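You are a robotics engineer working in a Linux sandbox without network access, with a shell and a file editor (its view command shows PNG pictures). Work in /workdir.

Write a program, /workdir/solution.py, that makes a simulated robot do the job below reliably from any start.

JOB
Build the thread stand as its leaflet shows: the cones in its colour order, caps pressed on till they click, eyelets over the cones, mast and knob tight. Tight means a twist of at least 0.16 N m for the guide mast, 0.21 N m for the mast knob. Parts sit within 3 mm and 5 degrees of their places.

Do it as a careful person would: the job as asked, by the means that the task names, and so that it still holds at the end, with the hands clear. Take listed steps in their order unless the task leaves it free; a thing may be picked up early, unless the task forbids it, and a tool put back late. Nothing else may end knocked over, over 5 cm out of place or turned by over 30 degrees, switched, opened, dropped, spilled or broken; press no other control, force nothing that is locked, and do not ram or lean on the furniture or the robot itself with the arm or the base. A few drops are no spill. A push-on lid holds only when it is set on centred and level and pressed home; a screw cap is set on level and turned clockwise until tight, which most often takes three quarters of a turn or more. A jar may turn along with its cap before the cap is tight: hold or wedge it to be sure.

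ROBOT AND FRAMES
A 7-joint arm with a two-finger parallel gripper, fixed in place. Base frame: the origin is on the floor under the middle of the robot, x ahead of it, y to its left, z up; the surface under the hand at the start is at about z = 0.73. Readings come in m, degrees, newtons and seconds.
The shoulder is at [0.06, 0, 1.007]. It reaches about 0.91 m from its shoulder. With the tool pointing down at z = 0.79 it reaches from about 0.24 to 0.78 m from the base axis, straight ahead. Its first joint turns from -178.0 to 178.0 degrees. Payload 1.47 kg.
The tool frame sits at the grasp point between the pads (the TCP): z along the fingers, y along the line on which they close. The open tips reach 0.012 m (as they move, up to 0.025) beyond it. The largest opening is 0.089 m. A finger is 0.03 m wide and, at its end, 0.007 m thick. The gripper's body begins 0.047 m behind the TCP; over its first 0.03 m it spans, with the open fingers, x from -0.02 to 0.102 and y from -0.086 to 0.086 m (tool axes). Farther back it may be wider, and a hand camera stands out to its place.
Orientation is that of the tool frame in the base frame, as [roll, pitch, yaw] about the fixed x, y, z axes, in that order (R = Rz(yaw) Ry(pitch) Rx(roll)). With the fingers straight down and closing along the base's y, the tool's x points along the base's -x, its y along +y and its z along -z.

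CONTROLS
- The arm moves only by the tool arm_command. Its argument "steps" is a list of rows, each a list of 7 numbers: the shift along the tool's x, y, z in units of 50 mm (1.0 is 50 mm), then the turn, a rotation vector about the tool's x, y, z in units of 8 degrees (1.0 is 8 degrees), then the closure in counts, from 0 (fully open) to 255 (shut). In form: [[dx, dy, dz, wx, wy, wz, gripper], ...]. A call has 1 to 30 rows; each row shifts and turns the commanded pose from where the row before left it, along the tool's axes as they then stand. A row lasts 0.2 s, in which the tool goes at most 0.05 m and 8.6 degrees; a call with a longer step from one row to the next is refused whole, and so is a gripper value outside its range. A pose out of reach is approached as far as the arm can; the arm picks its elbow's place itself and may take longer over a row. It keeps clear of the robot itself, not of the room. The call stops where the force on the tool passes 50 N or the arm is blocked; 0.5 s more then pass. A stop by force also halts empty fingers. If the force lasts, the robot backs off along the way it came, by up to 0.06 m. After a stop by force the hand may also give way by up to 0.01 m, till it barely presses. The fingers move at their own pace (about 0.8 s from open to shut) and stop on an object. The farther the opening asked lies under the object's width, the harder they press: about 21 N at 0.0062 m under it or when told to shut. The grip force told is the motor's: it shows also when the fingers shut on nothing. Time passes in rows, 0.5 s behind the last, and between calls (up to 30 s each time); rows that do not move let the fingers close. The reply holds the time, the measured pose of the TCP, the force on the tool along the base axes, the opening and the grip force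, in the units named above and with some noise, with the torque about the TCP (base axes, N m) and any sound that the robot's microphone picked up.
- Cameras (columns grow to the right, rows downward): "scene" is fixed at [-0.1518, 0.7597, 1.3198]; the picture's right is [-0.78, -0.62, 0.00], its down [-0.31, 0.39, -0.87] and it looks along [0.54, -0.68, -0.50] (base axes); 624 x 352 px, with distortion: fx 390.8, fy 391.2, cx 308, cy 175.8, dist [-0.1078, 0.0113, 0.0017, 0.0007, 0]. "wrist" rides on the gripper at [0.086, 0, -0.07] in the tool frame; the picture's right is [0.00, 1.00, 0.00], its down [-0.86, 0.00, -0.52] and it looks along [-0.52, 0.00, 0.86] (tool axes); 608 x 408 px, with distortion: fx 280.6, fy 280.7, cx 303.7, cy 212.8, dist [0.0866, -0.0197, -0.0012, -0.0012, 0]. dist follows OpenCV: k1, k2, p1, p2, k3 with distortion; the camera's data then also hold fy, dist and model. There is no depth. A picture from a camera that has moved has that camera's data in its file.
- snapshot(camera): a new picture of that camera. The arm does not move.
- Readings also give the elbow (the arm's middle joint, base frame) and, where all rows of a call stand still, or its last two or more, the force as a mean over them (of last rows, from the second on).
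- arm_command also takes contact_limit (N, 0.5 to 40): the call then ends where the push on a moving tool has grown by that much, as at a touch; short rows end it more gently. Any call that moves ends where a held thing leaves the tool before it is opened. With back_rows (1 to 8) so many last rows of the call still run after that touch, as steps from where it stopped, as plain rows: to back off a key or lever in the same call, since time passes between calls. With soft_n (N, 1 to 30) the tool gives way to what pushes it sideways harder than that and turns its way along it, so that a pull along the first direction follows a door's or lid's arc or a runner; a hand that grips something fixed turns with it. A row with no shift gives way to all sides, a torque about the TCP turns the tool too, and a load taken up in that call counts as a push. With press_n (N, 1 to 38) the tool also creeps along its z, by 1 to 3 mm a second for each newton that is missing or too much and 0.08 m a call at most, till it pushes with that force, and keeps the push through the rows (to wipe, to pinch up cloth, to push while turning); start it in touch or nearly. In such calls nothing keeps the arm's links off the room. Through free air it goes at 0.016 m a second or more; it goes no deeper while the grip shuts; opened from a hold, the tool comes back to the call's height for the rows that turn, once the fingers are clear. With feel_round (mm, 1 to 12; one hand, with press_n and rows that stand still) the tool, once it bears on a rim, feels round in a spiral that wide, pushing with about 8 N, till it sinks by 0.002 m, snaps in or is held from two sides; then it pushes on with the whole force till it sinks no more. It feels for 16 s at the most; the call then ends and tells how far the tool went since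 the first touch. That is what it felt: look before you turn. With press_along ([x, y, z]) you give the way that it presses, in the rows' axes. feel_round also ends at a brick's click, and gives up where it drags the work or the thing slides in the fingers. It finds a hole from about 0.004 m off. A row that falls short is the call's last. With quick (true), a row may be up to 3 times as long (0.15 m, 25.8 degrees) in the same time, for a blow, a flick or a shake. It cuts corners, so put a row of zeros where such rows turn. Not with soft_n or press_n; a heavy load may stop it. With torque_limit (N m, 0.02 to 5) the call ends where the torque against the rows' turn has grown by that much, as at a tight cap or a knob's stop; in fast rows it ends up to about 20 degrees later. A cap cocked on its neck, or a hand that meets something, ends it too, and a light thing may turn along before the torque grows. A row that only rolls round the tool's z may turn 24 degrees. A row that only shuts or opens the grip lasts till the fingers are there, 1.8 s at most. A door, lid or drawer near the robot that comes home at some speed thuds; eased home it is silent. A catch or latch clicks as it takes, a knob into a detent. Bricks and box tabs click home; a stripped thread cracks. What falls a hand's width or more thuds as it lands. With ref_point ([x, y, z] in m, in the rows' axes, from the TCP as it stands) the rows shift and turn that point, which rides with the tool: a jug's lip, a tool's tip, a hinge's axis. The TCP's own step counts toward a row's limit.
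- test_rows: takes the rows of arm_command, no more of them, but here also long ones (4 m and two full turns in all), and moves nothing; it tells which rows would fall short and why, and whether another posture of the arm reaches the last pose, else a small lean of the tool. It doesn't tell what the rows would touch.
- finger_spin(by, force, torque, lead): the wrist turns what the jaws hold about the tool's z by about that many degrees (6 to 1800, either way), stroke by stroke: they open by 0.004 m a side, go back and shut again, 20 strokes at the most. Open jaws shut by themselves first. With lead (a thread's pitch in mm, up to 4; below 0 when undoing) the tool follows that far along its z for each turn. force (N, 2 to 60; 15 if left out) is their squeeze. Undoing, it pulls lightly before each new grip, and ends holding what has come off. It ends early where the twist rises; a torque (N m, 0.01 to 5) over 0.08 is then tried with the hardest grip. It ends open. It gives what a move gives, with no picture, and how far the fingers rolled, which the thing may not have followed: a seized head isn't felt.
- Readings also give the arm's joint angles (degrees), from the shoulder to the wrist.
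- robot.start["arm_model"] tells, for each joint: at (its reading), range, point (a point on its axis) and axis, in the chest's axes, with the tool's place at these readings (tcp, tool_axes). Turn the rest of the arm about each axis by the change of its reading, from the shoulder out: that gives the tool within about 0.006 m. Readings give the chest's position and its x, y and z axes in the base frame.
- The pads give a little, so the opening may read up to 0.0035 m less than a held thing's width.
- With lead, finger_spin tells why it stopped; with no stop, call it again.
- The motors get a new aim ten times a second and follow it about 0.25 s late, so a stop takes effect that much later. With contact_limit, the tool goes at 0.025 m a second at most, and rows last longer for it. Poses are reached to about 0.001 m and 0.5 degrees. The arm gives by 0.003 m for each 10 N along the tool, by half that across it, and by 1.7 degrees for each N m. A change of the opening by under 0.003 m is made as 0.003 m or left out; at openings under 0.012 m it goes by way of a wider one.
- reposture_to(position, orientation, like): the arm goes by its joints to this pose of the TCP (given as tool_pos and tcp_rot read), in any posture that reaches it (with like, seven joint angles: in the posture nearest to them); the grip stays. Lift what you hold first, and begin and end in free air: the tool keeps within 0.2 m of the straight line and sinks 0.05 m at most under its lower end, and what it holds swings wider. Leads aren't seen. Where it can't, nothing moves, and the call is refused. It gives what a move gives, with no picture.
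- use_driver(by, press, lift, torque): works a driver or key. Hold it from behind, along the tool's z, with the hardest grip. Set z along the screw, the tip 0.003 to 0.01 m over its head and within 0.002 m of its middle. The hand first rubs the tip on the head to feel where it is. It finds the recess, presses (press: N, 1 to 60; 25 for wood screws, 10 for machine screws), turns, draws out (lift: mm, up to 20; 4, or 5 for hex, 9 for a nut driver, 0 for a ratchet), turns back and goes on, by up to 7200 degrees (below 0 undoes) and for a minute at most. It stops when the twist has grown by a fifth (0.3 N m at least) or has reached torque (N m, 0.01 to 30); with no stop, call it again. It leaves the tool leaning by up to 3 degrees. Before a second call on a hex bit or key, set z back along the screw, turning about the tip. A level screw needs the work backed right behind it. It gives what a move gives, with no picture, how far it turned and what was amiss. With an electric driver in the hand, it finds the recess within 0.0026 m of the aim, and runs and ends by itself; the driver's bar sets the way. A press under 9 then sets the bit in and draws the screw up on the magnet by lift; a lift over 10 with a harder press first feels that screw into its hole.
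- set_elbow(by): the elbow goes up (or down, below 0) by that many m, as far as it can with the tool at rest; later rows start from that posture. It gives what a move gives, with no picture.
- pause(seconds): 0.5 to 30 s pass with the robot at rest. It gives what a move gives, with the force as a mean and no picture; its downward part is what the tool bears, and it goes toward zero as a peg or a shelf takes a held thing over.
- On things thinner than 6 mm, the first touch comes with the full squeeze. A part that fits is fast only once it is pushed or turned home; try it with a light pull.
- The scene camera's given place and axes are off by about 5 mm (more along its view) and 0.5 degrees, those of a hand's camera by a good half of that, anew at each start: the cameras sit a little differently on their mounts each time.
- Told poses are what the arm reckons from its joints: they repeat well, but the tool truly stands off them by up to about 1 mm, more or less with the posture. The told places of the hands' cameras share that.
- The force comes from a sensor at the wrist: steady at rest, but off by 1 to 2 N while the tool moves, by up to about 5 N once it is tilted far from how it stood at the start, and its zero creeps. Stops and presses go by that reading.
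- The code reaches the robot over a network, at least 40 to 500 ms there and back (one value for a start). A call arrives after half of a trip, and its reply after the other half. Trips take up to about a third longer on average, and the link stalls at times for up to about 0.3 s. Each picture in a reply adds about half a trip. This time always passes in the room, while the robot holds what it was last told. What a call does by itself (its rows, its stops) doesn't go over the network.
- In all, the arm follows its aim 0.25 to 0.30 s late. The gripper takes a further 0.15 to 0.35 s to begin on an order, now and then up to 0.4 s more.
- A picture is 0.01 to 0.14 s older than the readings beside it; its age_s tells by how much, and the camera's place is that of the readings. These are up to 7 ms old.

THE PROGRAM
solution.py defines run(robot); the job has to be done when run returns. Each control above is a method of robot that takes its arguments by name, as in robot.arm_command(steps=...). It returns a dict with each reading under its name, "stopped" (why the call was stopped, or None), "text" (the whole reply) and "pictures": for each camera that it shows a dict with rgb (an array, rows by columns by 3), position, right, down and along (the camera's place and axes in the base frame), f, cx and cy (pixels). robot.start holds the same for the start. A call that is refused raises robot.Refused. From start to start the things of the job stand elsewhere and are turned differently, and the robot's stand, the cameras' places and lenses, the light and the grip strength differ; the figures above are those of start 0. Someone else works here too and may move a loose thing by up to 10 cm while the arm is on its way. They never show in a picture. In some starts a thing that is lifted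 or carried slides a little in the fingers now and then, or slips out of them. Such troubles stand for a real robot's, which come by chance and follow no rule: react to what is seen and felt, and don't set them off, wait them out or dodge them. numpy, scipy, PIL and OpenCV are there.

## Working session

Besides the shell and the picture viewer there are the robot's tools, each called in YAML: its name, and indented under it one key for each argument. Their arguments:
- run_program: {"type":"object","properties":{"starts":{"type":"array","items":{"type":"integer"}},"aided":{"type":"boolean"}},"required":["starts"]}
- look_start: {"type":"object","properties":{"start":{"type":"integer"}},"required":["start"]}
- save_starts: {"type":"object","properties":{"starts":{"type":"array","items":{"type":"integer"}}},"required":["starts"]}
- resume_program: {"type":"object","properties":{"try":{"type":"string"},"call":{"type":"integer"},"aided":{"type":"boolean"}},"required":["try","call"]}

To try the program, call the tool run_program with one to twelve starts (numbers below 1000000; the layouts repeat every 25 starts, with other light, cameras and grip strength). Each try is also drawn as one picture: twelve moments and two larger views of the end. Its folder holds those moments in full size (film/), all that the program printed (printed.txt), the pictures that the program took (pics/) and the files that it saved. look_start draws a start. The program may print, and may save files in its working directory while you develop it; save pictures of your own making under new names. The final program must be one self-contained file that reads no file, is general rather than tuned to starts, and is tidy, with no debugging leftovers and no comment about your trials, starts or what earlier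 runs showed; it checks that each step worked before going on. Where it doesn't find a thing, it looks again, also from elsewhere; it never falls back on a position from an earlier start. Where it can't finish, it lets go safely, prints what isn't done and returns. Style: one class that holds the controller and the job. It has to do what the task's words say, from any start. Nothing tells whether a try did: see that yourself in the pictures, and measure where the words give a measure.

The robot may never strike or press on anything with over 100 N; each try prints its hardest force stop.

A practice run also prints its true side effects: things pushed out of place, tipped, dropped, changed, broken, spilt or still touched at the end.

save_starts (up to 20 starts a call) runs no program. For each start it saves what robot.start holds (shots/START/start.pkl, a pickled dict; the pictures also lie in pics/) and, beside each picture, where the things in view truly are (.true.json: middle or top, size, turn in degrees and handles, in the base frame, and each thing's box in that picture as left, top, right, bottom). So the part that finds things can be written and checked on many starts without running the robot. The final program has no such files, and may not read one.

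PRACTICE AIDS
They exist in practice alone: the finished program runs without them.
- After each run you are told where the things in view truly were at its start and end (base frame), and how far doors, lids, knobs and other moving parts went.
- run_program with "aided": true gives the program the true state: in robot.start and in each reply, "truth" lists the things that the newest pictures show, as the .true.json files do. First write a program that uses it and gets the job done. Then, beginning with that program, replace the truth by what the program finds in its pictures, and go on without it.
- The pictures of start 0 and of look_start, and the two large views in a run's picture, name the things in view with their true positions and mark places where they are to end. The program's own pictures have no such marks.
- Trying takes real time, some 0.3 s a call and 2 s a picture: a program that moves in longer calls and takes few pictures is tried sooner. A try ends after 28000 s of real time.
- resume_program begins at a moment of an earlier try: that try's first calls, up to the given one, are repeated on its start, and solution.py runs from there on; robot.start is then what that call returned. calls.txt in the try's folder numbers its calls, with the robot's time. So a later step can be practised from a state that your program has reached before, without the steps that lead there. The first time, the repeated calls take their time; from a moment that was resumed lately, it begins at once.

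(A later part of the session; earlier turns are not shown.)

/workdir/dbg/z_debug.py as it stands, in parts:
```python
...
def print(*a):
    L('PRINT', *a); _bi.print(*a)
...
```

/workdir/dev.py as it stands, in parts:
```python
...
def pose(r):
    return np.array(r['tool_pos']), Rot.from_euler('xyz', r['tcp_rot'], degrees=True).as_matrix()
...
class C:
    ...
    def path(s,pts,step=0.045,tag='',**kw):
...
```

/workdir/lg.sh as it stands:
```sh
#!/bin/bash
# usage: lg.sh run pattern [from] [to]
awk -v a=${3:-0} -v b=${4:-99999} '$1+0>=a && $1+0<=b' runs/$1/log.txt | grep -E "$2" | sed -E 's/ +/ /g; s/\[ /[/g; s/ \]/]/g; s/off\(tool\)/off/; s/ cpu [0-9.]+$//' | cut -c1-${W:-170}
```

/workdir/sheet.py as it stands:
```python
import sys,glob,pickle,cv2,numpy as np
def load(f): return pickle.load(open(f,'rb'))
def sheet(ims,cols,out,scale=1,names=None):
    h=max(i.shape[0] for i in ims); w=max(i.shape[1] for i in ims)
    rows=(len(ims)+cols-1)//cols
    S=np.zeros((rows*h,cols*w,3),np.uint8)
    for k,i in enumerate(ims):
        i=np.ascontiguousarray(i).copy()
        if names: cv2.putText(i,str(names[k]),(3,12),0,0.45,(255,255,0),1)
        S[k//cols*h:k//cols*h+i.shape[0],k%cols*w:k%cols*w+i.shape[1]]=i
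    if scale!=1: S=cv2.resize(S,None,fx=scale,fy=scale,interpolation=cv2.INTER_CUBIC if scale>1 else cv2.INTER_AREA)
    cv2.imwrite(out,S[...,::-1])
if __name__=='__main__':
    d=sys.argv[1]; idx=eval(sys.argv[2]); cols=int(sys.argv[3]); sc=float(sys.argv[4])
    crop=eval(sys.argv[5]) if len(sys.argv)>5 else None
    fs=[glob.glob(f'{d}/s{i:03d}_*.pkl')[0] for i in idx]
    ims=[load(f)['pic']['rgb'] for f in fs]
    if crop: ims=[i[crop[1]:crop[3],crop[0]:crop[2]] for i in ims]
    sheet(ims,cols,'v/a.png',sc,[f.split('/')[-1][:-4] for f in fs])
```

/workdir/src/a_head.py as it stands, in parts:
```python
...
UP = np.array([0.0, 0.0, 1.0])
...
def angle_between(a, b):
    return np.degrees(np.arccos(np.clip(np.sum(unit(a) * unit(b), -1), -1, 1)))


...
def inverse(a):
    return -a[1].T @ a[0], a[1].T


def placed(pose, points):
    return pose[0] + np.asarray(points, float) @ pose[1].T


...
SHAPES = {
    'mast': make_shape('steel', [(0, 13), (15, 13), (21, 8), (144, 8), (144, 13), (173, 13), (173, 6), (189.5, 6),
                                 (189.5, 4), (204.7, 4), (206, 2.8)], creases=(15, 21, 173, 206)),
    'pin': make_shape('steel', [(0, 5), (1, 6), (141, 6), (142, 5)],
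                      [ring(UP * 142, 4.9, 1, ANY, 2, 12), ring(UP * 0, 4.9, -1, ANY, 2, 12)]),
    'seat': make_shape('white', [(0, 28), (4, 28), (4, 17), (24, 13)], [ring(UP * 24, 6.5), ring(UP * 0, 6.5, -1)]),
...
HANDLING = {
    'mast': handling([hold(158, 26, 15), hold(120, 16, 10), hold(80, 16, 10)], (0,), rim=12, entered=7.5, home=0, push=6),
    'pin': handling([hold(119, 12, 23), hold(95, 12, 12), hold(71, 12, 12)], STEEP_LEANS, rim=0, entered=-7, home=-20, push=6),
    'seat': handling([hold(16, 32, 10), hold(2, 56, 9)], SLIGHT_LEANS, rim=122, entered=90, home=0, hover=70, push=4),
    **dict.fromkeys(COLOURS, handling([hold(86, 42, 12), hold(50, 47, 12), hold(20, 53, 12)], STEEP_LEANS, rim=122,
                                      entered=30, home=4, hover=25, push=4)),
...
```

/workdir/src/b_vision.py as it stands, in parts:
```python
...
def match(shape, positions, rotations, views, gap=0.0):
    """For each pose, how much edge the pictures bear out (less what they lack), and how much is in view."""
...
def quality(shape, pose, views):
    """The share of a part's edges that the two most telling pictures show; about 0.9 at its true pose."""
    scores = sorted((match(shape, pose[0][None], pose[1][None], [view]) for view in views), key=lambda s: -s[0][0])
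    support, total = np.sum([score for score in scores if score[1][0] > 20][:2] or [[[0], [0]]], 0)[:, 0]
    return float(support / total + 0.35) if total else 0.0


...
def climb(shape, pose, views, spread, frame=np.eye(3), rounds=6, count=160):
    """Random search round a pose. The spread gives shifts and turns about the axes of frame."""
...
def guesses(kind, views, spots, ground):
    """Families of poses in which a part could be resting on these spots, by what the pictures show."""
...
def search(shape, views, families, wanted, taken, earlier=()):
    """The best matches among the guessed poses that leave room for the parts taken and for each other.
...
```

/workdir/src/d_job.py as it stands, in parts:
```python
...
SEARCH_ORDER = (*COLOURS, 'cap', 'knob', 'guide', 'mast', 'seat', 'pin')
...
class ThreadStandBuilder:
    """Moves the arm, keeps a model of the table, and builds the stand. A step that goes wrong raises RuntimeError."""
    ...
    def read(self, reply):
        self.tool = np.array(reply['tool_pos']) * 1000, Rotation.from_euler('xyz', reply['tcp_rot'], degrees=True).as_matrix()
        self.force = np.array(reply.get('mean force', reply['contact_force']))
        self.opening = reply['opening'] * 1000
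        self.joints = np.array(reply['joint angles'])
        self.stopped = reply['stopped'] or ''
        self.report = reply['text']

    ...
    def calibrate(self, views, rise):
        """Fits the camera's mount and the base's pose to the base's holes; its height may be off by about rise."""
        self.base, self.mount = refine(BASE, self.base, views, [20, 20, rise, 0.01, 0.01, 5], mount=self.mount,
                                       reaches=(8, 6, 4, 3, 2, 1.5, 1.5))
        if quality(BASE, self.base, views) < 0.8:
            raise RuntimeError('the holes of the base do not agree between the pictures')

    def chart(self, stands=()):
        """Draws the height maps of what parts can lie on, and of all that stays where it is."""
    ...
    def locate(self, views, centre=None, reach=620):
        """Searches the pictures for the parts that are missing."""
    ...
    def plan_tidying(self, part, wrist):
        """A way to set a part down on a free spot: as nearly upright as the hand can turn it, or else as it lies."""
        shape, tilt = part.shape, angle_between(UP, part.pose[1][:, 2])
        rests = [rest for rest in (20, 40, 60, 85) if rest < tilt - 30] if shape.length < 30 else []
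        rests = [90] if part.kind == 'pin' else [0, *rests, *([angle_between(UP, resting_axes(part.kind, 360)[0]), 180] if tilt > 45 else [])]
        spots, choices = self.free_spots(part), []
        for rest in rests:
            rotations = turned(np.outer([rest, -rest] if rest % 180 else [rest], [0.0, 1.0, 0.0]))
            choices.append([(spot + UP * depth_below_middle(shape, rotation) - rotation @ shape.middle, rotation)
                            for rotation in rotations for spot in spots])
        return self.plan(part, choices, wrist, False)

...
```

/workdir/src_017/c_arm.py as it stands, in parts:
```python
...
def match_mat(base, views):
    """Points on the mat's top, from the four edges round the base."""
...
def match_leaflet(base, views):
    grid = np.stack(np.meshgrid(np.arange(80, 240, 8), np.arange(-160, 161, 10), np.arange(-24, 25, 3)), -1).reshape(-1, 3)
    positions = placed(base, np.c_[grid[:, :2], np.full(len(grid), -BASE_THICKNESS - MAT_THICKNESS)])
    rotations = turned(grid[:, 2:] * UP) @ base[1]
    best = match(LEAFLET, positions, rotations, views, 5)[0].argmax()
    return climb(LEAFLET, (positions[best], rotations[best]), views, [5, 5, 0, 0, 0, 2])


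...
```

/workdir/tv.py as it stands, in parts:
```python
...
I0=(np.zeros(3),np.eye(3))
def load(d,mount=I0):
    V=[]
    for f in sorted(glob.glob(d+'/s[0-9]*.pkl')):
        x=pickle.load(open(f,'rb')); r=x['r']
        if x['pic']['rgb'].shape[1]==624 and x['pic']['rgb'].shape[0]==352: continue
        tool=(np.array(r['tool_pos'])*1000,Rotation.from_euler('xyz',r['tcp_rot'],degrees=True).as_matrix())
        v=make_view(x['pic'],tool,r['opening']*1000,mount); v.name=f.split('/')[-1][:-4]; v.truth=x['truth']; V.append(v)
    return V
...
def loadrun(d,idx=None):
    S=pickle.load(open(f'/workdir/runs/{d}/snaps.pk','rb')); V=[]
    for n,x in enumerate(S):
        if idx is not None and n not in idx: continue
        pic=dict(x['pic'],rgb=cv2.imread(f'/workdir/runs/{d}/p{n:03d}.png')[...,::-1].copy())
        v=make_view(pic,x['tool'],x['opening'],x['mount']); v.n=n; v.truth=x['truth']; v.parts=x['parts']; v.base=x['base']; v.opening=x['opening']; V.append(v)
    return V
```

```bash
cd /workdir; ./lg.sh 018_start23 "." 226 300 | head -60
```

```text
 227 c116 snap 21 [360.4 414.6 909.] wrist 171 J [29 13 26 112 -7 56 14]
 227 c116 sits pin True [359. 413.3 816.] err [-1. -0.7 1.] tilt 0.0/0 q0.81
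 227 c116 === STEP pin [0. -38. 0.] real 627
 227 c116 plan pin cost 0.2 pick [643.8 17.6 854.8 175.8 -0.2 0.1] place [503.7 45.6 864.5 179.4 -0. -0.] lift 0.0 lean -0 open 29
 232 c119 snap 22 [672. 196.9 963.2] wrist 95 J [15 36 4 67 -2 77 86]
 236 c122 snap 23 [673.7 194.9 910.8] wrist 176 J [7 39 16 72 -11 70 10]
 236 c122 examine pin True [22, 23] [673.5 195.5 810.9] err [-1.5 0.5 0.9] tilt 0.0/0 q0.88
 236 c122 plan pin cost 0.2 pick [643.9 17.7 859.4 171.9 0. -0.] place [503.7 45.6 864.5 179.4 -0. -0.] lift 0.0 lean -0 open 29
 241 c124 . 12r [673.7 195.1 860.1] F [0.6 -1. 0.4] Tz 0.01 o28.3
 243 c125 took pin o11.6 grasp [-0.2 0. 120.4]
 247 c129 snap 24 [412.2 360.1 924.2] wrist 179 J [18 10 30 114 -6 58 5]
 247 c129 hold pin moved [23.8 -0.9 0.7] [0.1 11.8 -0.] [418.4 367. 872.6] err [-1.6 -1. 0.6] tilt 11.9/12 q0.99 snap 24
 247 c129 aim [412.8 359.5 745.] off 0.02 0.09
 250 c130 . 5r [415.5 360.4 907.6] F [0.7 -1.1 0.1] Tz -0.04 o12.0
 250 c131 snap 25 [415.5 360.4 907.6] wrist 180 J [18 22 31 100 -11 73 8]
 250 c131 hold pin moved [-0.4 0.1 -0.7] [-0. 0.1 0.] [413.5 359.5 855.9] err [-1.5 -0.5 0.9] tilt 0.1/0 q0.98 snap 25
 252 c132 . 4r [414.1 360.3 893.8] F [0.9 -1.3 0.7] Tz -0.04 o12.0
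 254 c133 . 5r [414.2 360.5 887.7] F [1. -1.8 1.2] Tz -0.05 o12.0 stopped in row 5: TOUCH
 254 c133 peck pin miss off -0.20 -0.48 over rim -0.0
 256 c135 . 1r [415.1 359.6 890.7] F [0.8 -1.2 0.] Tz -0.05 o12.0
 258 c136 . 3r [415.5 360. 887.6] F [1. -1.3 1.1] Tz -0.05 o12.0 stopped in row 3: TOUCH
 258 c136 peck pin miss off 0.35 0.79 over rim -0.1
 260 c138 . 3r [415.1 360.4 887.6] F [0.9 -0.9 0.9] Tz -0.04 o12.0 stopped in row 3: TOUCH
 260 c138 peck pin miss off 0.35 0.23 over rim -0.1
 262 c140 . 1r [415.1 359.2 890.5] F [1.2 -1.2 0.1] Tz -0.04 o12.0
 262 c141 . 1r [413.8 359.5 890.1] F [1. -1.6 0.] Tz -0.05 o12.0
 263 c142 . 1r [415. 360.3 890.3] F [1. -1.2 0.2] Tz -0.05 o12.0
 264 c143 . 3r [415. 360.9 887.3] F [0.3 -1.1 3.7] Tz -0.03 o12.0
 266 c144 . 8r [414.4 360.5 887.4] F [1. -0.9 1.1] Tz -0.03 o12.0 stopped in row 2: TOUCH
 266 c144 peck pin miss off 0.14 -0.34 over rim -0.3
 268 c146 . 3r [414.9 360.6 887.5] F [1. -1.2 1.1] Tz -0.03 o12.0 stopped in row 3: TOUCH
 268 c146 peck pin miss off 0.35 -0.05 over rim -0.2
 271 c148 . 4r [414.7 360.5 887.7] F [1. -1.3 1.2] Tz -0.05 o12.0 stopped in row 4: TOUCH
 271 c148 peck pin miss off 0.14 -0.12 over rim -0.0
 273 c150 . 3r [414.5 359.9 887.7] F [1.3 -1. 1.] Tz -0.05 o12.0 stopped in row 3: TOUCH
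 273 c150 peck pin miss off -0.41 0.16 over rim -0.0
 275 c152 . 1r [414.2 358.9 890.4] F [1.4 -0.8 0.] Tz -0.05 o12.0
 276 c153 . 1r [415.7 360.1 890.3] F [1.1 -1. -0.2] Tz -0.04 o12.0
 276 c154 . 1r [414.5 358.8 890.2] F [0.9 -1.2 0.1] Tz -0.04 o12.0
 278 c155 . 3r [414.6 359.4 887.5] F [0.3 -1.6 4.1] Tz -0.03 o12.0
 279 c156 . 8r [415.6 359.9 887.6] F [1. -0.5 1.3] Tz -0.04 o12.0 stopped in row 2: TOUCH
 279 c156 peck pin miss off 0.56 0.73 over rim -0.1
 280 c158 . 1r [414.3 359.8 890.2] F [1.1 -1.1 0.2] Tz -0.05 o12.0
 281 c159 . 1r [414.3 359.7 890.2] F [1. -1.1 0.3] Tz -0.05 o12.0
 282 c160 . 1r [415.2 358.6 890.2] F [1. -1. 0.1] Tz -0.03 o12.0
 283 c161 . 3r [415.7 358.9 887.7] F [0.5 -1.6 4.6] Tz -0.04 o12.0
 284 c162 . 8r [415.7 359.3 887.6] F [0.9 -1.1 1.] Tz -0.04 o12.0 stopped in row 3: TOUCH
 284 c162 peck pin miss off 0.01 1.43 over rim -0.1
 286 c164 . 1r [413.1 359.6 890.] F [0.9 -1.3 0.8] Tz -0.05 o12.0
 287 c165 . 1r [414.6 359.4 890.2] F [0.9 -1.2 0.7] Tz -0.04 o12.0
 288 c166 . 1r [414.5 359.5 890.2] F [0.8 -1.3 0.8] Tz -0.04 o12.0
 289 c167 . 3r [413.5 360.3 887.4] F [0.5 -1.5 4.3] Tz -0.03 o12.0
 290 c168 . 8r [413.8 360.8 887.4] F [1.4 -0.9 1.] Tz -0.04 o12.0 stopped in row 3: TOUCH
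 290 c168 peck pin miss off -0.06 -0.97 over rim -0.3
 292 c170 . 1r [414.6 359.3 890.] F [1. -0.9 0.1] Tz -0.04 o12.0
 293 c171 . 3r [414.7 359.9 887.2] F [0.8 -1.5 3.8] Tz -0.04 o12.0
 294 c172 . 8r [415.2 360.6 887.2] F [0.6 -1.4 1.1] Tz -0.03 o12.0 stopped in row 3: TOUCH
 294 c172 peck pin miss off 0.77 0.16 over rim -0.5
 296 c174 . 3r [414.7 360. 887.1] F [0.7 -1.6 4.9] Tz -0.06 o12.0
 297 c175 . 8r [415. 360.1 886.9] F [1.2 -1.2 1.] Tz -0.04 o12.0 stopped in row 3: TOUCH
```

View /workdir/runs/018_start23/film.png

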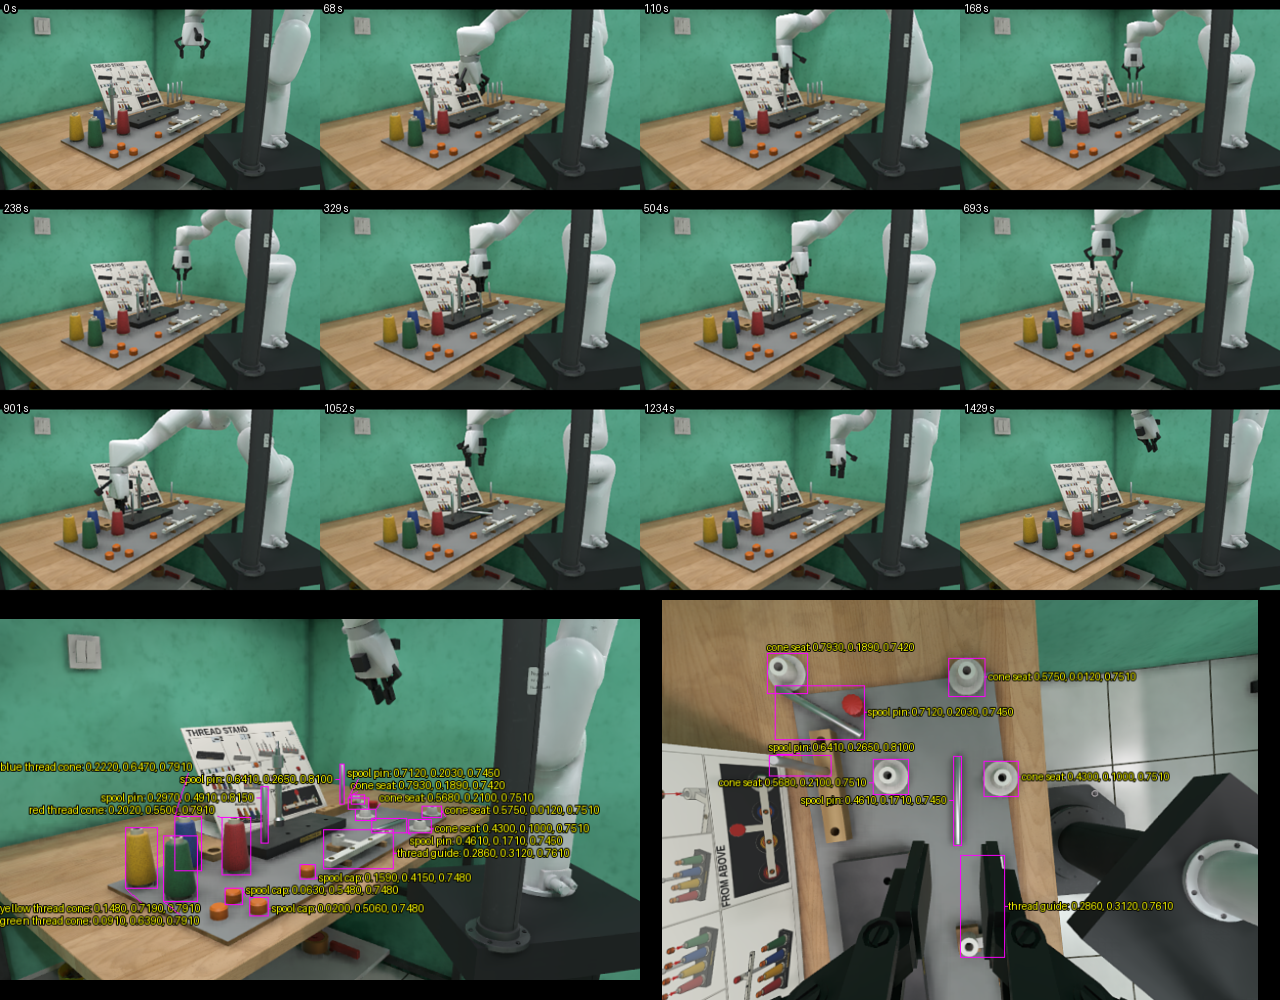

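```bash
cd /workdir; cat > t39.py <<'E'
import sys,pickle,numpy as np
np.set_printoptions(precision=0,suppress=True,linewidth=200)
run=sys.argv[1]; a,b=(int(x) for x in sys.argv[2:4]); pat=sys.argv[4]
import re
S=pickle.load(open(f'runs/{run}/snaps.pk','rb'))
last=None
for n,s in enumerate(S[a:b],a):
    T=[(t['name'],*(np.array(t['centre'])*1000).round().astype(int).tolist(),t.get('yaw'),t.get('tilt')) for t in s['truth'] if re.search(pat,t['name'])]
    if T!=last: print(n,int(s['t']),T)
    last=T
E
python3 t39.py 018_start23 0 60 "board|base|guide$|mast$|rack" | cut -c1-220 | head -50; python3 -c "
import pickle
S=pickle.load(open('/workdir/runs/018_start23/snaps.pk','rb'))
print(sorted({t['name'] for s in S for t in s['truth']}))"
```

```text
0 5 [('thread guide', 288, 288, 761, -45.0, 0)]
24 247 [('thread guide', 285, 311, 761, -43.0, 0)]
30 425 [('thread guide', 286, 311, 761, -43.0, 0)]
37 505 [('thread guide', 286, 312, 761, -43.0, 0)]
['blue thread cone', 'cone seat', 'green thread cone', 'red thread cone', 'spool cap', 'spool pin', 'thread guide', 'yellow thread cone']
```

```bash
cd /workdir; python3 t39.py 018_start23 14 27 "guide$|pin|red" | cut -c1-330 | head -50; sed -n 120,135p runs/018_start23/calls.txt | cut -c1-260; cat tv.py | head -60; cat t30.py
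```

```text
14 180 [('spool pin', 577, 293, 810, -45.0, 0), ('red thread cone', 213, 530, 791, 145.0, 0), ('spool pin', 306, 466, 875, -12.0, 0), ('spool pin', 642, 228, 810, -45.0, 0), ('spool pin', 675, 195, 810, -45.0, 0), ('thread guide', 288, 288, 761, -45.0, 0)]
15 183 [('spool pin', 577, 293, 810, -45.0, 0), ('red thread cone', 213, 530, 791, 145.0, 0), ('spool pin', 306, 468, 856, -13.0, 0), ('spool pin', 642, 228, 810, -45.0, 0), ('spool pin', 675, 195, 810, -45.0, 0), ('thread guide', 288, 288, 761, -45.0, 0)]
16 193 [('spool pin', 577, 293, 810, -45.0, 0), ('red thread cone', 213, 530, 791, 145.0, 0), ('spool pin', 306, 467, 815, -12.0, 0), ('spool pin', 642, 228, 810, -45.0, 0), ('spool pin', 675, 195, 810, -45.0, 0), ('thread guide', 288, 288, 761, -45.0, 0)]
19 213 [('spool pin', 360, 414, 874, 7.0, 0), ('red thread cone', 213, 530, 791, 145.0, 0), ('spool pin', 306, 467, 815, -12.0, 0), ('spool pin', 642, 228, 810, -45.0, 0), ('spool pin', 675, 195, 810, -45.0, 0), ('thread guide', 288, 288, 761, -45.0, 0)]
20 215 [('spool pin', 361, 414, 855, 7.0, 0), ('red thread cone', 213, 530, 791, 145.0, 0), ('spool pin', 306, 467, 815, -12.0, 0), ('spool pin', 642, 228, 810, -45.0, 0), ('spool pin', 675, 195, 810, -45.0, 0), ('thread guide', 288, 288, 761, -45.0, 0)]
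21 226 [('spool pin', 360, 414, 815, 8.0, 0), ('red thread cone', 213, 530, 791, 145.0, 0), ('spool pin', 306, 467, 815, -12.0, 0), ('spool pin', 642, 228, 810, -45.0, 0), ('spool pin', 675, 195, 810, -45.0, 0), ('thread guide', 288, 288, 761, -45.0, 0)]
24 247 [('spool pin', 353, 439, 815, 13.0, 0), ('red thread cone', 201, 550, 791, 147.0, 0), ('spool pin', 297, 491, 815, -9.0, 0), ('spool pin', 641, 271, 810, -31.0, 6), ('spool pin', 420, 368, 872, -52.0, 12), ('thread guide', 285, 311, 761, -43.0, 0)]
25 249 [('spool pin', 353, 439, 815, 13.0, 0), ('red thread cone', 201, 550, 791, 147.0, 0), ('spool pin', 297, 491, 815, -9.0, 0), ('spool pin', 641, 271, 810, -31.0, 6), ('spool pin', 415, 360, 855, -52.0, 0), ('thread guide', 285, 311, 761, -43.0, 0)]
26 300 [('spool pin', 353, 439, 815, 13.0, 0), ('red thread cone', 201, 550, 791, 147.0, 0), ('spool pin', 297, 491, 815, -9.0, 0), ('spool pin', 641, 271, 810, -31.0, 6), ('spool pin', 418, 364, 873, -53.0, 3), ('thread guide', 285, 311, 761, -43.0, 0)]
120 235.7 s arm_command
121 236.5 s arm_command
122 236.6 s snapshot
123 238.1 s arm_command
124 241.2 s arm_command
125 242.6 s arm_command
126 244.0 s arm_command
127 244.9 s arm_command
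128 247.4 s arm_command
129 247.5 s snapshot
130 249.9 s arm_command
131 249.9 s snapshot
132 252.1 s arm_command
133 254.3 s arm_command
134 255.2 s arm_command
135 256.0 s arm_command
import pickle,glob,sys,time,os,types
import numpy as np,cv2
np.set_printoptions(precision=2,suppress=True,linewidth=170)
for f in sorted(glob.glob('/workdir/src/*.py')): exec(compile(open(f).read(),f,'exec'))
from sheet import sheet
I0=(np.zeros(3),np.eye(3))
def load(d,mount=I0):
    V=[]
    for f in sorted(glob.glob(d+'/s[0-9]*.pkl')):
        x=pickle.load(open(f,'rb')); r=x['r']
        if x['pic']['rgb'].shape[1]==624 and x['pic']['rgb'].shape[0]==352: continue
        tool=(np.array(r['tool_pos'])*1000,Rotation.from_euler('xyz',r['tcp_rot'],degrees=True).as_matrix())
        v=make_view(x['pic'],tool,r['opening']*1000,mount); v.name=f.split('/')[-1][:-4]; v.truth=x['truth']; V.append(v)
    return V
def draw(v,items,sc=2,crop=None):
    im=cv2.resize(v.rgb.astype(np.uint8),None,fx=sc,fy=sc,interpolation=cv2.INTER_CUBIC)
    for sh,p in items:
        P,N,L,K=contour(sh,p[0][None],p[1][None],v.eye)
        for u,l,k in zip(project(v,P[0]),L[0],K):
            if l>0 and np.abs(u).max()<2000: cv2.circle(im,tuple(np.round((u+0.5)*sc-0.5).astype(int).tolist()),1 if sc>1 else 0,[(0,255,0),(255,255,0),(255,0,255),(0,255,255),(255,255,255)][k],-1)
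    if crop is not None:
        c,r=crop; u=((project(v,c)+0.5)*sc).astype(int); im=cv2.copyMakeBorder(im,r,r,r,r,0); u=np.clip(u,0,np.array(im.shape[1::-1])-2*r); im=im[u[1]:u[1]+2*r,u[0]:u[0]+2*r]
    return im
def truebase(truth):
    g=[t for t in truth if t['name']=='thread guide'][0]; R=turned(UP*(g['yaw']+90))
    return np.r_[np.array(g['centre'][:2])*1000,765]+R@[139.5,0,0],R
def mv(m): return np.r_[m[0],Rotation.from_matrix(m[1]).as_rotvec(degrees=True)]
def loadrun(d,idx=None):
    S=pickle.load(open(f'/workdir/runs/{d}/snaps.pk','rb')); V=[]
    for n,x in enumerate(S):
        if idx is not None and n not in idx: continue
        pic=dict(x['pic'],rgb=cv2.imread(f'/workdir/runs/{d}/p{n:03d}.png')[...,::-1].copy())
        v=make_view(pic,x['tool'],x['opening'],x['mount']); v.n=n; v.truth=x['truth']; v.parts=x['parts']; v.base=x['base']; v.opening=x['opening']; V.append(v)
    return V
from tv import *
run=sys.argv[1]; idx=[int(a) for a in sys.argv[2].split(',')]; sc=float(sys.argv[3]) if len(sys.argv)>3 else 1
V=loadrun(run,idx)
ims=[]
for v in V:
    items=[(SHAPES[k],p) for k,p,h in v.parts if p is not None and (h or len(sys.argv)>4)]
    ims.append(draw(v,items,sc))
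sheet(ims,2 if len(ims)>1 else 1,'v/a.png')
```

```bash
cd /workdir; ./lg.sh 018_start23 "." 0 72 | grep -v snap | head -50; python3 - <<'E'
import pickle,numpy as np
np.set_printoptions(precision=0,suppress=True,linewidth=200)
S=pickle.load(open('/workdir/runs/018_start23/snaps.pk','rb'))
for k,p,h in S[23]['parts']:
    if k=='pin': print(k,p and p[0],h)
E
```

```text
 2 c2 . reposture_to [448.7 226.6 1100.4] F [0.2 -0.3 0.1] Tz 0.0 o88.7
 21 c15 calib mount [2.8 -0.8 -7.3 0.1 -0.2 -0.2] base [386.1 386.5 764.3] 45.00 q 1.00
 21 c15 locate
 21 c15 red [211.9 530.2 792.4] err [-1.1 0.2 1.4] tilt 0.0/0 q0.98
 21 c15 yellow [163.4 701.5 788.5] err [-1.6 1.5 -2.5] tilt 0.0/0 q0.91
 21 c15 blue [235.2 624.2 794.] err [-1.8 -1.8 3.] tilt 0.0/0 q0.87
 21 c15 green [104. 622.1 789.4] err [-2. 0.1 -1.6] tilt 0.0/0 q0.91
 21 c15 cap [165.2 395.6 747.] err [0.2 -0.4 -1.] tilt 3.8/0 q1.00
 21 c15 cap [73.5 531.8 748.2] err [-0.5 -0.2 0.2] tilt 6.2/0 q1.00
 21 c15 cap [29.5 491.7 748.3] err [-0.5 -0.3 0.3] tilt 3.7/0 q1.00
 21 c15 cap [19.2 553.2 748.1] tilt 6.0 q1.00
 21 c15 knob [671.7 126.3 747.5] tilt 1.1 q1.00
 21 c15 guide [287.4 288.3 760.1] err [-0.6 0.3 -0.9] tilt 0.6/0 q0.98
 21 c15 mast [292.6 576.6 843.1] tilt 0.0 q0.94
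 21 c15 seat [565.6 178.5 752.7] err [-1.4 0.5 1.7] tilt 1.6/0 q1.00
 21 c15 seat [565.4 -25. 750.2] err [-0.6 -2. -0.8] tilt 2.0/0 q1.00
 21 c15 seat [422.1 72.2 751.6] err [-1.9 -0.8 0.6] tilt 3.3/0 q1.00
 21 c15 seat [788.4 174.6 745.9] err [-0.6 -1.4 -1.1] tilt 5.0/10 q1.00
 21 c15 pin [607.9 260.2 812.7] err [-2.1 0.2 2.7] tilt 0.0/0 q0.88
 21 c15 pin [575.9 292.6 810.8] err [-1.1 -0.4 0.8] tilt 0.0/0 q0.87
 21 c15 pin [674.9 193.9 806.] err [-0.1 -1.1 -4.] tilt 0.0/0 q0.96
 21 c15 pin [518.5 524. 802.2] tilt 0.0 q0.79
 59 c21 . 13r [394.1 395.1 788.5] F [0.2 -0.6 1.4] Tz 0.01 o0.0 stopped in row 9: TOUCH
 60 c22 base z 765.0
 70 c26 calib mount [2.2 -1.7 -8.1 -0.1 -0.2 -0.2] base [385.9 386.5 765.] 44.99 q 1.00
 70 c26 colours ['red', 'yellow', 'blue', 'green']
 70 c26 === STEP mast [60. 0. 0.] real 318
 70 c26 plan mast cost 0.2 pick [621.2 68. 905.4 278.4 0.1 0.] place [565.3 49.3 931.5 315.6 0. -0.] lift 0.0 lean -0 open 43
pin [305. 467. 745.] False
pin [359. 413. 745.] False
pin [673. 194. 735.] False
pin [518. 524. 730.] False
```

```bash
cd /workdir; python3 t39.py 018_start9 10 200 "guide$" | cut -c1-130 | head -20; python3 t30.py 018_start23 0,1,2,3,4,5 1 all
```

```text
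10 107 [('thread guide', 457, 100, 761, -90.0, 0)]
17 226 [('thread guide', 458, 100, 761, -90.0, 0)]
35 327 [('thread guide', 458, 101, 761, -90.0, 0)]
56 463 [('thread guide', 537, -119, 761, -91.0, 0)]
97 764 [('thread guide', 528, -145, 761, -91.0, 0)]
```

View /workdir/v/a.png

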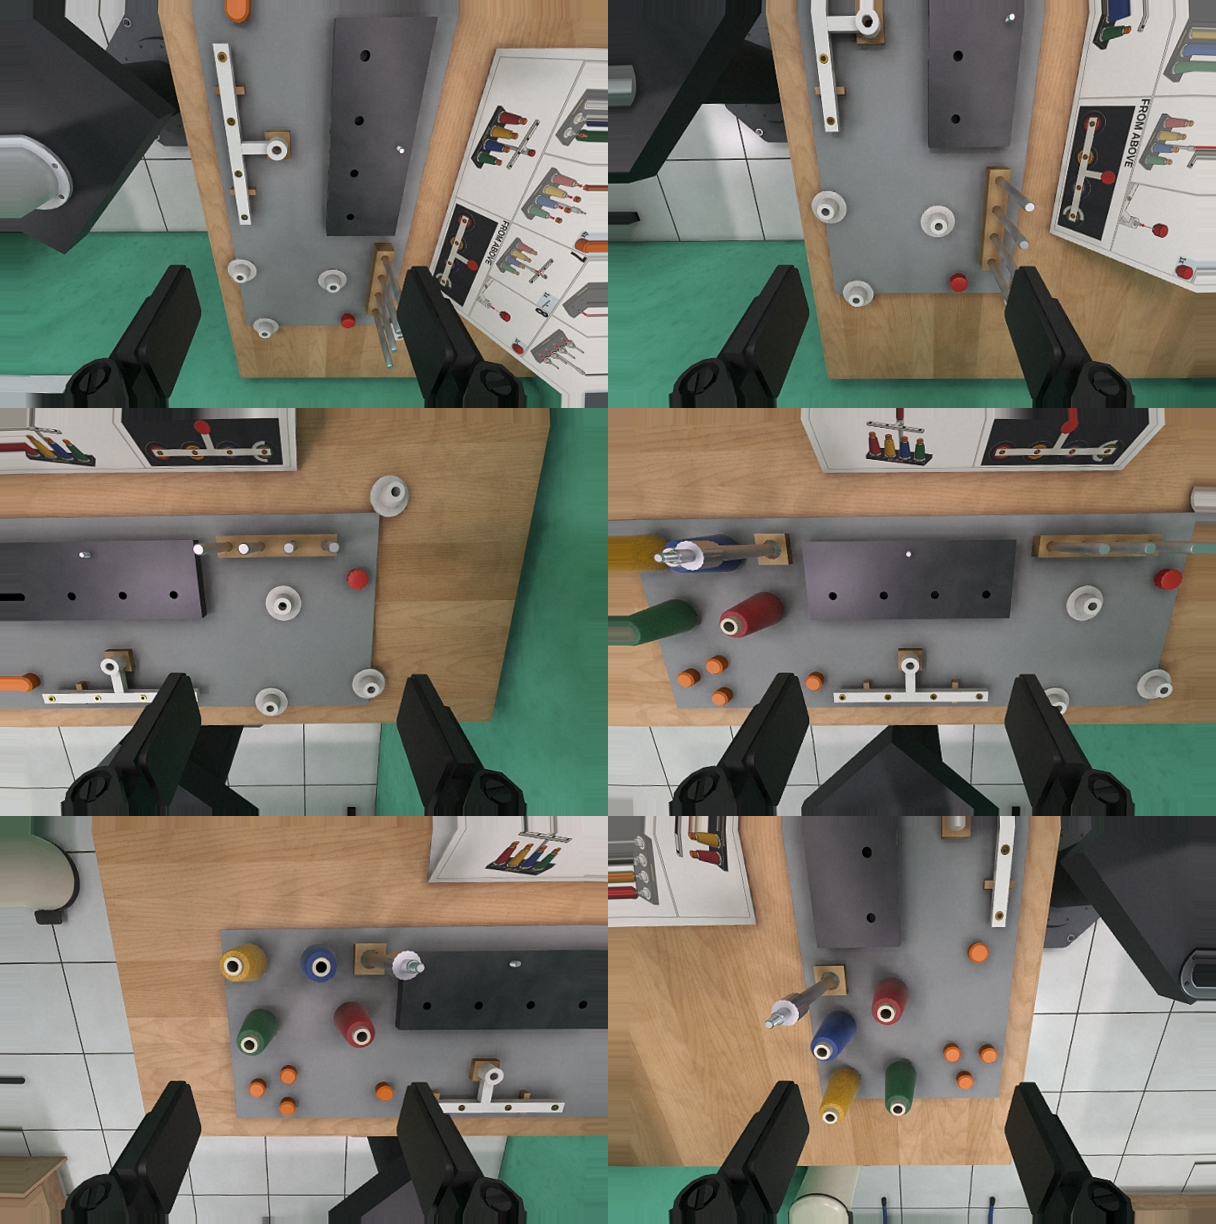

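```bash
cd /workdir; cat > t40.py <<'E'
# offline survey on saved runs
from tv import *
import re,multiprocessing as mp
def builder(run):
    log=open(f'runs/{run}/log.txt').read()
    head=log.split('calib mount')[0]; n=len(re.findall(r' snap \d+',head))
    V=loadrun(run,range(n-6,n))
    b=ThreadStandBuilder.__new__(ThreadStandBuilder)
    b.base=(V[0].base[0].copy(),V[0].base[1]); b.base[0][2]=764; b.mount=I0; b.held=None; b.missed=[]; b.first_views=[]
    b.parts=[Record(kind=kind, shape=SHAPES[kind], handling=HANDLING[kind], pose=None, fitted=False) for kind in SEARCH_ORDER for _ in range(4 if kind in ('cap', 'seat', 'pin') else 1)]
    b.calibrate(V,1.0); b.mat,b.leaflet=match_mat(b.base,V),match_leaflet(b.base,V); b.chart()
    return b,V
def one(run):
    try: b,V=builder(run)
    except Exception as e: return f'{run} skip {e!r}'[:100]
    t=time.process_time(); b.locate(V)
    out=[]
    for p in b.parts:
        if not p.pose: out.append(f'{p.kind} MISSING'); continue
        l=placed(inverse(b.base),p.pose[0]); q=quality(p.shape,p.pose,V); s,T=match(p.shape,p.pose[0][None],p.pose[1][None],V)
        if p.kind=='pin':
            ok=abs(l[0]-68)<4 and min(abs(l[1]+201+46*k) for k in range(4))<4
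            out.append('%s%.2f/%.2f'%('' if ok else 'BAD%s'%l.round(),q,s[0]/T[0]+0.35))
        elif q<0.85 or p.pose[1][2,2]<0.97: out.append('%s q%.2f t%.0f %s'%(p.kind,q,angle_between(UP,p.pose[1][:,2]),l.round()))
    return f'{run} cpu {time.process_time()-t:.0f} '+' '.join(out)
if __name__=='__main__':
    runs=sys.argv[1:] or [os.path.basename(d) for d in sorted(glob.glob('runs/01[2-9]_*')+glob.glob('runs/0[2-9]*')) if os.path.exists(d+'/snaps.pk') and 'calib mount' in open(d+'/log.txt').read()]
    with mp.Pool(2) as P:
        for r in P.imap(one,runs): print(r,flush=True)
E
OMP_NUM_THREADS=1 OPENBLAS_NUM_THREADS=1 python3 t40.py
```

```text
012_start0 cpu 47 green q0.83 t0 [-201.  238.  -24.] 0.93/0.92 0.93/0.91 0.92/0.90 0.86/0.86
012_start20 cpu 44 green q0.83 t0 [-33. 367. -26.] knob q0.69 t86 [ -84. -456.  -19.] 0.92/0.91 0.91/0.90 0.89/0.89 0.95/0.84
012_start5 cpu 39 0.95/0.93 0.91/0.91 0.89/0.88 0.90/0.87
013_start0 cpu 46 green q0.82 t0 [-199.  238.  -25.] cap q0.98 t17 [-155.  429.  -31.] 0.92/0.92 0.91/0.90 0.90/0.88 0.86/0.87
013_start11 cpu 44 cap q0.98 t95 [-217.  303.  -20.] cap q0.97 t23 [-218.  237.  -31.] knob q0.99 t16 [  89. -428.  -36.] 0.93/0.92 0.91/0.90 0.88/0.84 0.96/0.83
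013_start18 cpu 44 yellow q0.84 t0 [ 63. 372. -25.] cap q0.93 t165 [-63. 466. -18.] 0.93/0.89 0.88/0.87 0.87/0.87 0.94/0.84
013_start2 cpu 46 knob q0.71 t89 [ 162. -359.  -18.] 0.88/0.88 0.89/0.89 0.83/0.86 0.86/0.86
013_start5 cpu 46 0.95/0.93 0.89/0.90 0.89/0.87 0.86/0.86
013_start8 cpu 48 yellow q0.80 t0 [ 63. 371. -24.] cap q0.97 t99 [-38. 429. -18.] seat q0.83 t9 [ 109. -430.  -30.] 0.92/0.92 0.88/0.85 0.86/0.84 0.82/0.84
017_start0 cpu 56 green q0.82 t0 [-200.  238.  -24.] cap q0.98 t15 [-156.  429.  -31.] 0.93/0.93 0.92/0.91 0.88/0.87 0.86/0.86
017_start18 cpu 49 yellow q0.83 t0 [ 63. 373. -27.] cap q0.94 t172 [-63. 466. -18.] 0.91/0.89 0.88/0.88 0.89/0.88 0.96/0.87
017_start20 cpu 50 green q0.85 t0 [-33. 368. -28.] knob q0.76 t10 [ -76. -447.  -34.] 0.91/0.92 0.92/0.89 0.88/0.87 0.92/0.84
017_start3 cpu 45 green q0.84 t0 [-32. 366. -25.] 0.89/0.90 0.89/0.88 0.89/0.87 0.87/0.86
017_start4 cpu 44 blue q0.84 t0 [ 62. 275. -23.] cap q0.94 t15 [-213.  364.  -30.] seat q0.80 t8 [  92. -428.  -31.] 0.89/0.91 0.88/0.89 0.87/0.87 0.90/0.86
017_start6 cpu 45 0.94/0.93 0.91/0.89 0.91/0.88 0.86/0.86
017_start7 cpu 45 seat q0.77 t15 [ 110. -426.  -33.] 0.94/0.92 0.93/0.91 0.90/0.88 0.88/0.87
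017_start8 cpu 44 yellow q0.80 t0 [ 63. 370. -25.] cap q0.94 t100 [-39. 429. -21.] knob q1.00 t14 [-146. -413.  -28.] 0.89/0.90 0.88/0.86 0.85/0.86 0.87/0.85
018_start1 cpu 48 0.92/0.91 0.92/0.91 0.91/0.89 0.89/0.87
018_start10 cpu 47 0.95/0.93 0.91/0.91 0.90/0.89 0.86/0.87
018_start13 cpu 52 0.87/0.89 0.86/0.87 0.86/0.85 0.95/0.84
018_start14 cpu 51 knob MISSING 0.88/0.88 0.90/0.87 0.87/0.86 0.85/0.84
018_start15 cpu 46 green q0.82 t0 [-32. 367. -26.] 0.90/0.92 0.90/0.89 0.92/0.90 0.96/0.88
Still running in the background as job /tmp/bash_jobs.1000/cd79c729cc8b (pid 7116).
```

```bash
tail -8 /tmp/bash_jobs.1000/cd79c729cc8b/stdout; cd /workdir; cat > t41.py <<'E'
from t40 import *
b,V=builder('018_start23')
sh=SHAPES['pin']
print('leaflet',placed(inverse(b.base),b.leaflet[0]))
P=[placed(b.base,(68,-201-46*k,-24)) for k in range(4)]+[np.array([518.5,524,731])]
for p in P:
    pose=climb(sh,(p,np.eye(3)),V,[2,2,1,0,0,0],rounds=5,count=100)
    s=[match(sh,pose[0][None],pose[1][None],[v]) for v in V]; c=match(sh,p[None],np.eye(3)[None],V,2.5)
    print(placed(inverse(b.base),pose[0]).round(),'q%.2f'%quality(sh,pose,V),' '.join('%.0f/%.0f'%(a[0],t[0]) for a,t in s),'merit %.3f'%(sum(a[0] for a,t in s)/(sum(t[0] for a,t in s)+178)),'coarse %.3f'%(c[0][0]/(c[1][0]+178)))
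spots=b.spots(b.base[0],620,4.0)
fam=guesses('pin',V,spots,b.ground)[0]
s,T=match(sh,*fam,V,2.5); s/=T+178
tried=[]
for k in np.argsort(-s)[:300]:
    l=placed(inverse(b.base),fam[0][k])
    if all(np.linalg.norm(l-o)>13 for o in tried): tried.append(l); print(l.round(),'%.3f'%s[k])
    if len(tried)>15: break
E
python3 t41.py
```

```text
018_start15 cpu 46 green q0.82 t0 [-32. 367. -26.] 0.90/0.92 0.90/0.89 0.92/0.90 0.96/0.88
018_start16 cpu 48 blue q0.85 t0 [ 62. 275. -25.] cap q1.00 t15 [-174.  246.  -24.] 0.93/0.92 0.89/0.89 0.88/0.86 0.86/0.85
018_start19 cpu 49 green q0.83 t0 [-61. 374. -27.] 0.90/0.90 0.87/0.87 0.84/0.83 0.86/0.83
018_start2 cpu 52 cap q1.00 t15 [-208.  224.  -23.] knob q0.80 t88 [ 169. -359.  -22.] 0.88/0.89 0.87/0.87 0.85/0.85 0.86/0.84
018_start21 cpu 50 yellow q0.84 t0 [ 63. 371. -27.] blue q0.83 t0 [ 62. 274. -24.] green q0.77 t0 [-32. 366. -26.] 0.91/0.92 0.88/0.89 0.90/0.88 0.89/0.87
018_start23 cpu 46 0.88/0.89 0.87/0.87 0.96/0.84 BAD[191.   4. -33.]0.79/0.80
018_start24 cpu 43 0.92/0.91 0.93/0.92 0.88/0.90 0.87/0.88
018_start9 cpu 42 0.94/0.93 0.88/0.89 0.90/0.88 0.85/0.85
leaflet [171.82 -90.81 -34.  ]
[  67. -200.  -24.] q0.87 112/221 105/209 103/177 118/224 0/0 0/0 merit 0.434 coarse 0.443
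[  67. -246.  -23.] q0.88 157/292 116/226 92/146 129/244 0/0 0/0 merit 0.455 coarse 0.448
[  66. -292.  -27.] q0.81 148/297 69/215 68/113 88/218 0/0 0/0 merit 0.365 coarse 0.361
[  68. -340.  -29.] q0.88 182/303 77/190 76/124 38/138 0/0 0/0 merit 0.401 coarse 0.381
[191.   4. -33.] q0.79 94/265 26/40 75/121 56/102 57/139 7/15 merit 0.366 coarse 0.391
[  68. -249.  -25.] 0.436
[  68. -204.  -25.] 0.433
[  68. -339.  -25.] 0.384
[  65. -286.  -25.] 0.376
[190.   3. -34.] 0.363
[ 65. 206. -25.] 0.351
[ 54. 280. -25.] 0.338
[ 59. 252. -25.] 0.332
[ 54. 190. -25.] 0.330
[  57. -215.  -25.] 0.329
[ 54. 223. -25.] 0.322
[190.  20. -34.] 0.321
[  62. -322.  -25.] 0.321
[ 51. 204. -25.] 0.320
[170.  28. -34.] 0.315
[ 173. -150.  -34.] 0.309
```

```bash
cd /workdir; for r in runs/01[2-8]_*; do n=$(basename $r); [ -f $r/log.txt ] || continue; echo -n "$n: "; grep -E "DROP|PRINT (Trying|There|A part|Stopped)" $r/log.txt | sed -E 's/ +/ /g; s/^ //; s/ c[0-9]+ / /; s/PRINT Trying again, as the //; s/ at row.*//; s/ out of the fingers.//; s/is not where it was./moved/; s/PRINT There is no way to take the/noway/; s/ as it lies.//' | cut -c1-40 | head -7 | tr '\n' '|'; grep END $r/log.txt | sed -E 's/ +/ /g' | tr '\n' ' '; echo; done | cut -c1-260; cat t31.py
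```

```text
012_start0: 421 pin would not go on.|669 pin would not go on.|762 PRINT Stopped, as the pin could not | 764 c469 END real 1500 cpu 53 
012_start20: 366 arm fell short of a pose.|606 arm fell short of a pose.|1040 c586 END real 1995 cpu 65 
012_start5: 244 arm fell short of a pose.|267 arm fell short of a pose.|289 arm fell short of a pose.|311 arm fell short of a pose.|333 arm fell short of a pose.|356 arm fell short of a pose.|379 arm fell short of a pose.| 426 c219 END real 608 cpu 55 
013_start0: 391 seat slipped|1030 knob would not go on.|1274 knob would not go on.|1479 knob would not go on.|1699 knob would not go on.|1922 knob would not go on.|2140 knob would not go on.|2609 c1744 END real 5146 cpu 97 
013_start11: 1104 knob would not go on.|1389 c803 END real 2522 cpu 74 
013_start18: 965 fingers met something above the cap.|1147 PRINT Trying again, as a cap did no|1248 PRINT Stopped, as the cap could not|1251 c589 END real 2060 cpu 102 
013_start2: 322 pin does not sit at its place.|403 PRINT Stopped, as the pin could not | 405 c214 END real 664 cpu 60 
013_start5: 538 blue moved|1010 knob would not go on.|1211 knob would not go on.|1407 knob would not go on.|1607 knob would not go on.|1809 knob would not go on.|2014 knob would not go on.|2466 c1664 END real 4901 cpu 93 
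013_start8: 1192 c713 END real 2191 cpu 74 
014_start20: 
015_start20: 
016_start20: 
017_start0: 399 seat slipped|1099 c571 END real 2558 cpu 101 
017_start18: 483 seat moved|974 PRINT Trying again, as a cap did not|1022 noway cap|1044 cap moved|1208 noway cap|1229 noway cap|1243 noway cap|1361 c614 END real 2733 cpu 119 
017_start20: 788 fingers did not close on the cap.|1097 c612 END real 2704 cpu 102 
017_start3:  899 c542 END real 2179 cpu 88 
017_start4: 1032 noway knob|1043 noway knob|1055 noway knob|1066 noway knob|1077 noway knob|1088 noway knob|1100 noway knob|1142 c519 END real 2413 cpu 103 
017_start6: 801 knob moved| 952 c551 END real 2297 cpu 91 
017_start7: 383 seat moved|1097 c558 END real 2496 cpu 95 
017_start8: 370 seat slipped| 996 c602 END real 2335 cpu 98 
018_start1: 622 DROP cap|628 cap slipped| 996 c569 END real 2213 cpu 106 
018_start10: 185 DROP pin|344 DROP seat|350 seat slipped|376 seat moved|401 seat moved|453 seat moved|508 seat moved|1233 c647 END real 2084 cpu 210 
018_start13: 335 DROP seat|341 seat slipped|418 fingers did not close on the seat.|453 DROP seat|460 seat slipped|1104 c606 END real 2415 cpu 114 
018_start14: 516 DROP red|522 red slipped|636 DROP blue|643 blue slipped|697 blue moved|753 blue moved|806 blue moved|1154 c571 END real 1986 cpu 137 
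018_start15: 523 DROP red|530 red slipped|635 DROP red|643 red slipped|720 arm fell short of a pose.|1409 c720 END real 2907 cpu 130 
018_start16: 298 seat moved|373 seat slipped|678 DROP cap|684 cap slipped|752 DROP cap|758 cap slipped|1143 c670 END real 2513 cpu 119 
018_start19: 618 DROP cap|625 cap slipped|702 DROP cap|709 cap slipped|1078 c617 END real 2474 cpu 111 
018_start2: 491 DROP red|498 red slipped|926 DROP guide|933 guide slipped|992 guide moved|1020 guide moved|1116 guide moved|1318 c721 END real 2536 cpu 158 
018_start21: 819 DROP guide|826 guide slipped|1106 guide would not go on.|1348 guide would not go on.|1559 guide would not go on.|1814 guide would not go on.|2027 guide would not go on.|2766 c1882 END real 7733 cpu 317 
018_start23: 408 pin would not go on.|614 pin would not go on.|643 noway pin|666 fingers did not close on the pin.|854 pin would not go on.|1040 pin does not sit at its place.|1206 pin met nothing at its place.|1429 c1048 END real 3225 cpu 158 
018_start24: 615 DROP cap|621 cap slipped|873 DROP knob|881 knob slipped|1053 c596 END real 2294 cpu 108 
018_start9: 204 DROP pin|447 pin would not go on.|447 DROP pin|455 PRINT A part could not be put back, |536 pin moved|569 noway pin|589 pin moved| 894 c456 END real 2142 cpu 180 
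from tv import *
# true in-hand motion of parts, relative to the hold taken at the grasp
for d in sorted(glob.glob('runs/'+sys.argv[1]+'*/snaps.pk')):
    S=pickle.load(open(d,'rb')); name=d.split('/')[1]
    first=None; n_held=0
    for n,x in enumerate(S):
        h=[(k,p) for k,p,hh in x['parts'] if hh]
        if not h: first=None; continue
        k,p=h[0]
        if first is None: first=compose(inverse(x['tool']),p); n_held+=1
        p=compose(x['tool'],first)
        mid=placed(p,SHAPES[k].middle if k!='guide' else [-27.5,0,10])
        T=[t for t in x['truth'] if k in t['name'].split()]
        if not T: continue
        t=min(T,key=lambda t:np.linalg.norm(np.array(t['centre'])*1000-mid)); e=np.array(t['centre'])*1000-mid
        tilt=angle_between(UP,p[1][:,2])
        if np.linalg.norm(e)<45 and (np.linalg.norm(e)>3.2 or abs(tilt-t['tilt'])>3):
            print(name,n,k,'world',e.round(1),'tool',(e@x['tool'][1]).round(1),'tilt %.0f/%s'%(tilt,t['tilt']),'lean %.0f'%angle_between(-UP,x['tool'][1][:,2]))
    print('  ',name,'held',n_held)
```

```bash
cd /workdir; python3 t31.py 01[78] | grep -v held | awk '{k=$1" "$3; if (c[k]++<2) print}' | cut -c1-150 | head -50
```

```text
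017_start18 84 cap world [ 4.9  3.7 30.6] tool [  6.2  -0.3 -30.6] tilt 0/4 lean 0
017_start18 101 cap world [-2.1 -1.3  2.9] tool [-3.5  0.5 -1.4] tilt 85/85 lean 29
018_start10 16 pin world [ -3.9  -0.3 -22.9] tool [-3.8 -0.7 22.9] tilt 0/1 lean 0
018_start10 17 pin world [ -4.3  -0.1 -22.5] tool [-4.4 -1.1 22.5] tilt 1/0 lean 1
018_start14 14 pin world [ 0.7 -0.4 -9.4] tool [0.7 0.3 9.4] tilt 0/0 lean 0
018_start14 15 pin world [ 0.3 -0.1 -9.2] tool [0.3 0.  9.2] tilt 0/0 lean 0
018_start16 100 cap world [0.6 0.6 0.7] tool [ 1.1 -0.2  0.1] tilt 0/6 lean 42
018_start21 104 guide world [-0.2 -0.7 -3.5] tool [-0.8  0.1  3.5] tilt 0/172 lean 0
018_start21 110 guide world [ 1.6  1.1 -3.5] tool [ 1.6 -1.1  3.5] tilt 0/172 lean 0
018_start23 24 pin world [ 7.6  8.2 -2.8] tool [11.2 -0.4  2.8] tilt 0/12 lean 0
018_start23 25 pin world [ 6.8  6.9 -4.2] tool [10.4 -0.1  2.2] tilt 12/0 lean 12
018_start9 14 pin world [  0.4   1.1 -40.6] tool [ 1.1  0.5 40.6] tilt 0/1 lean 0
018_start9 15 pin world [ -0.3   0.4 -41. ] tool [ 0.4 -0.6 41. ] tilt 0/1 lean 0
```

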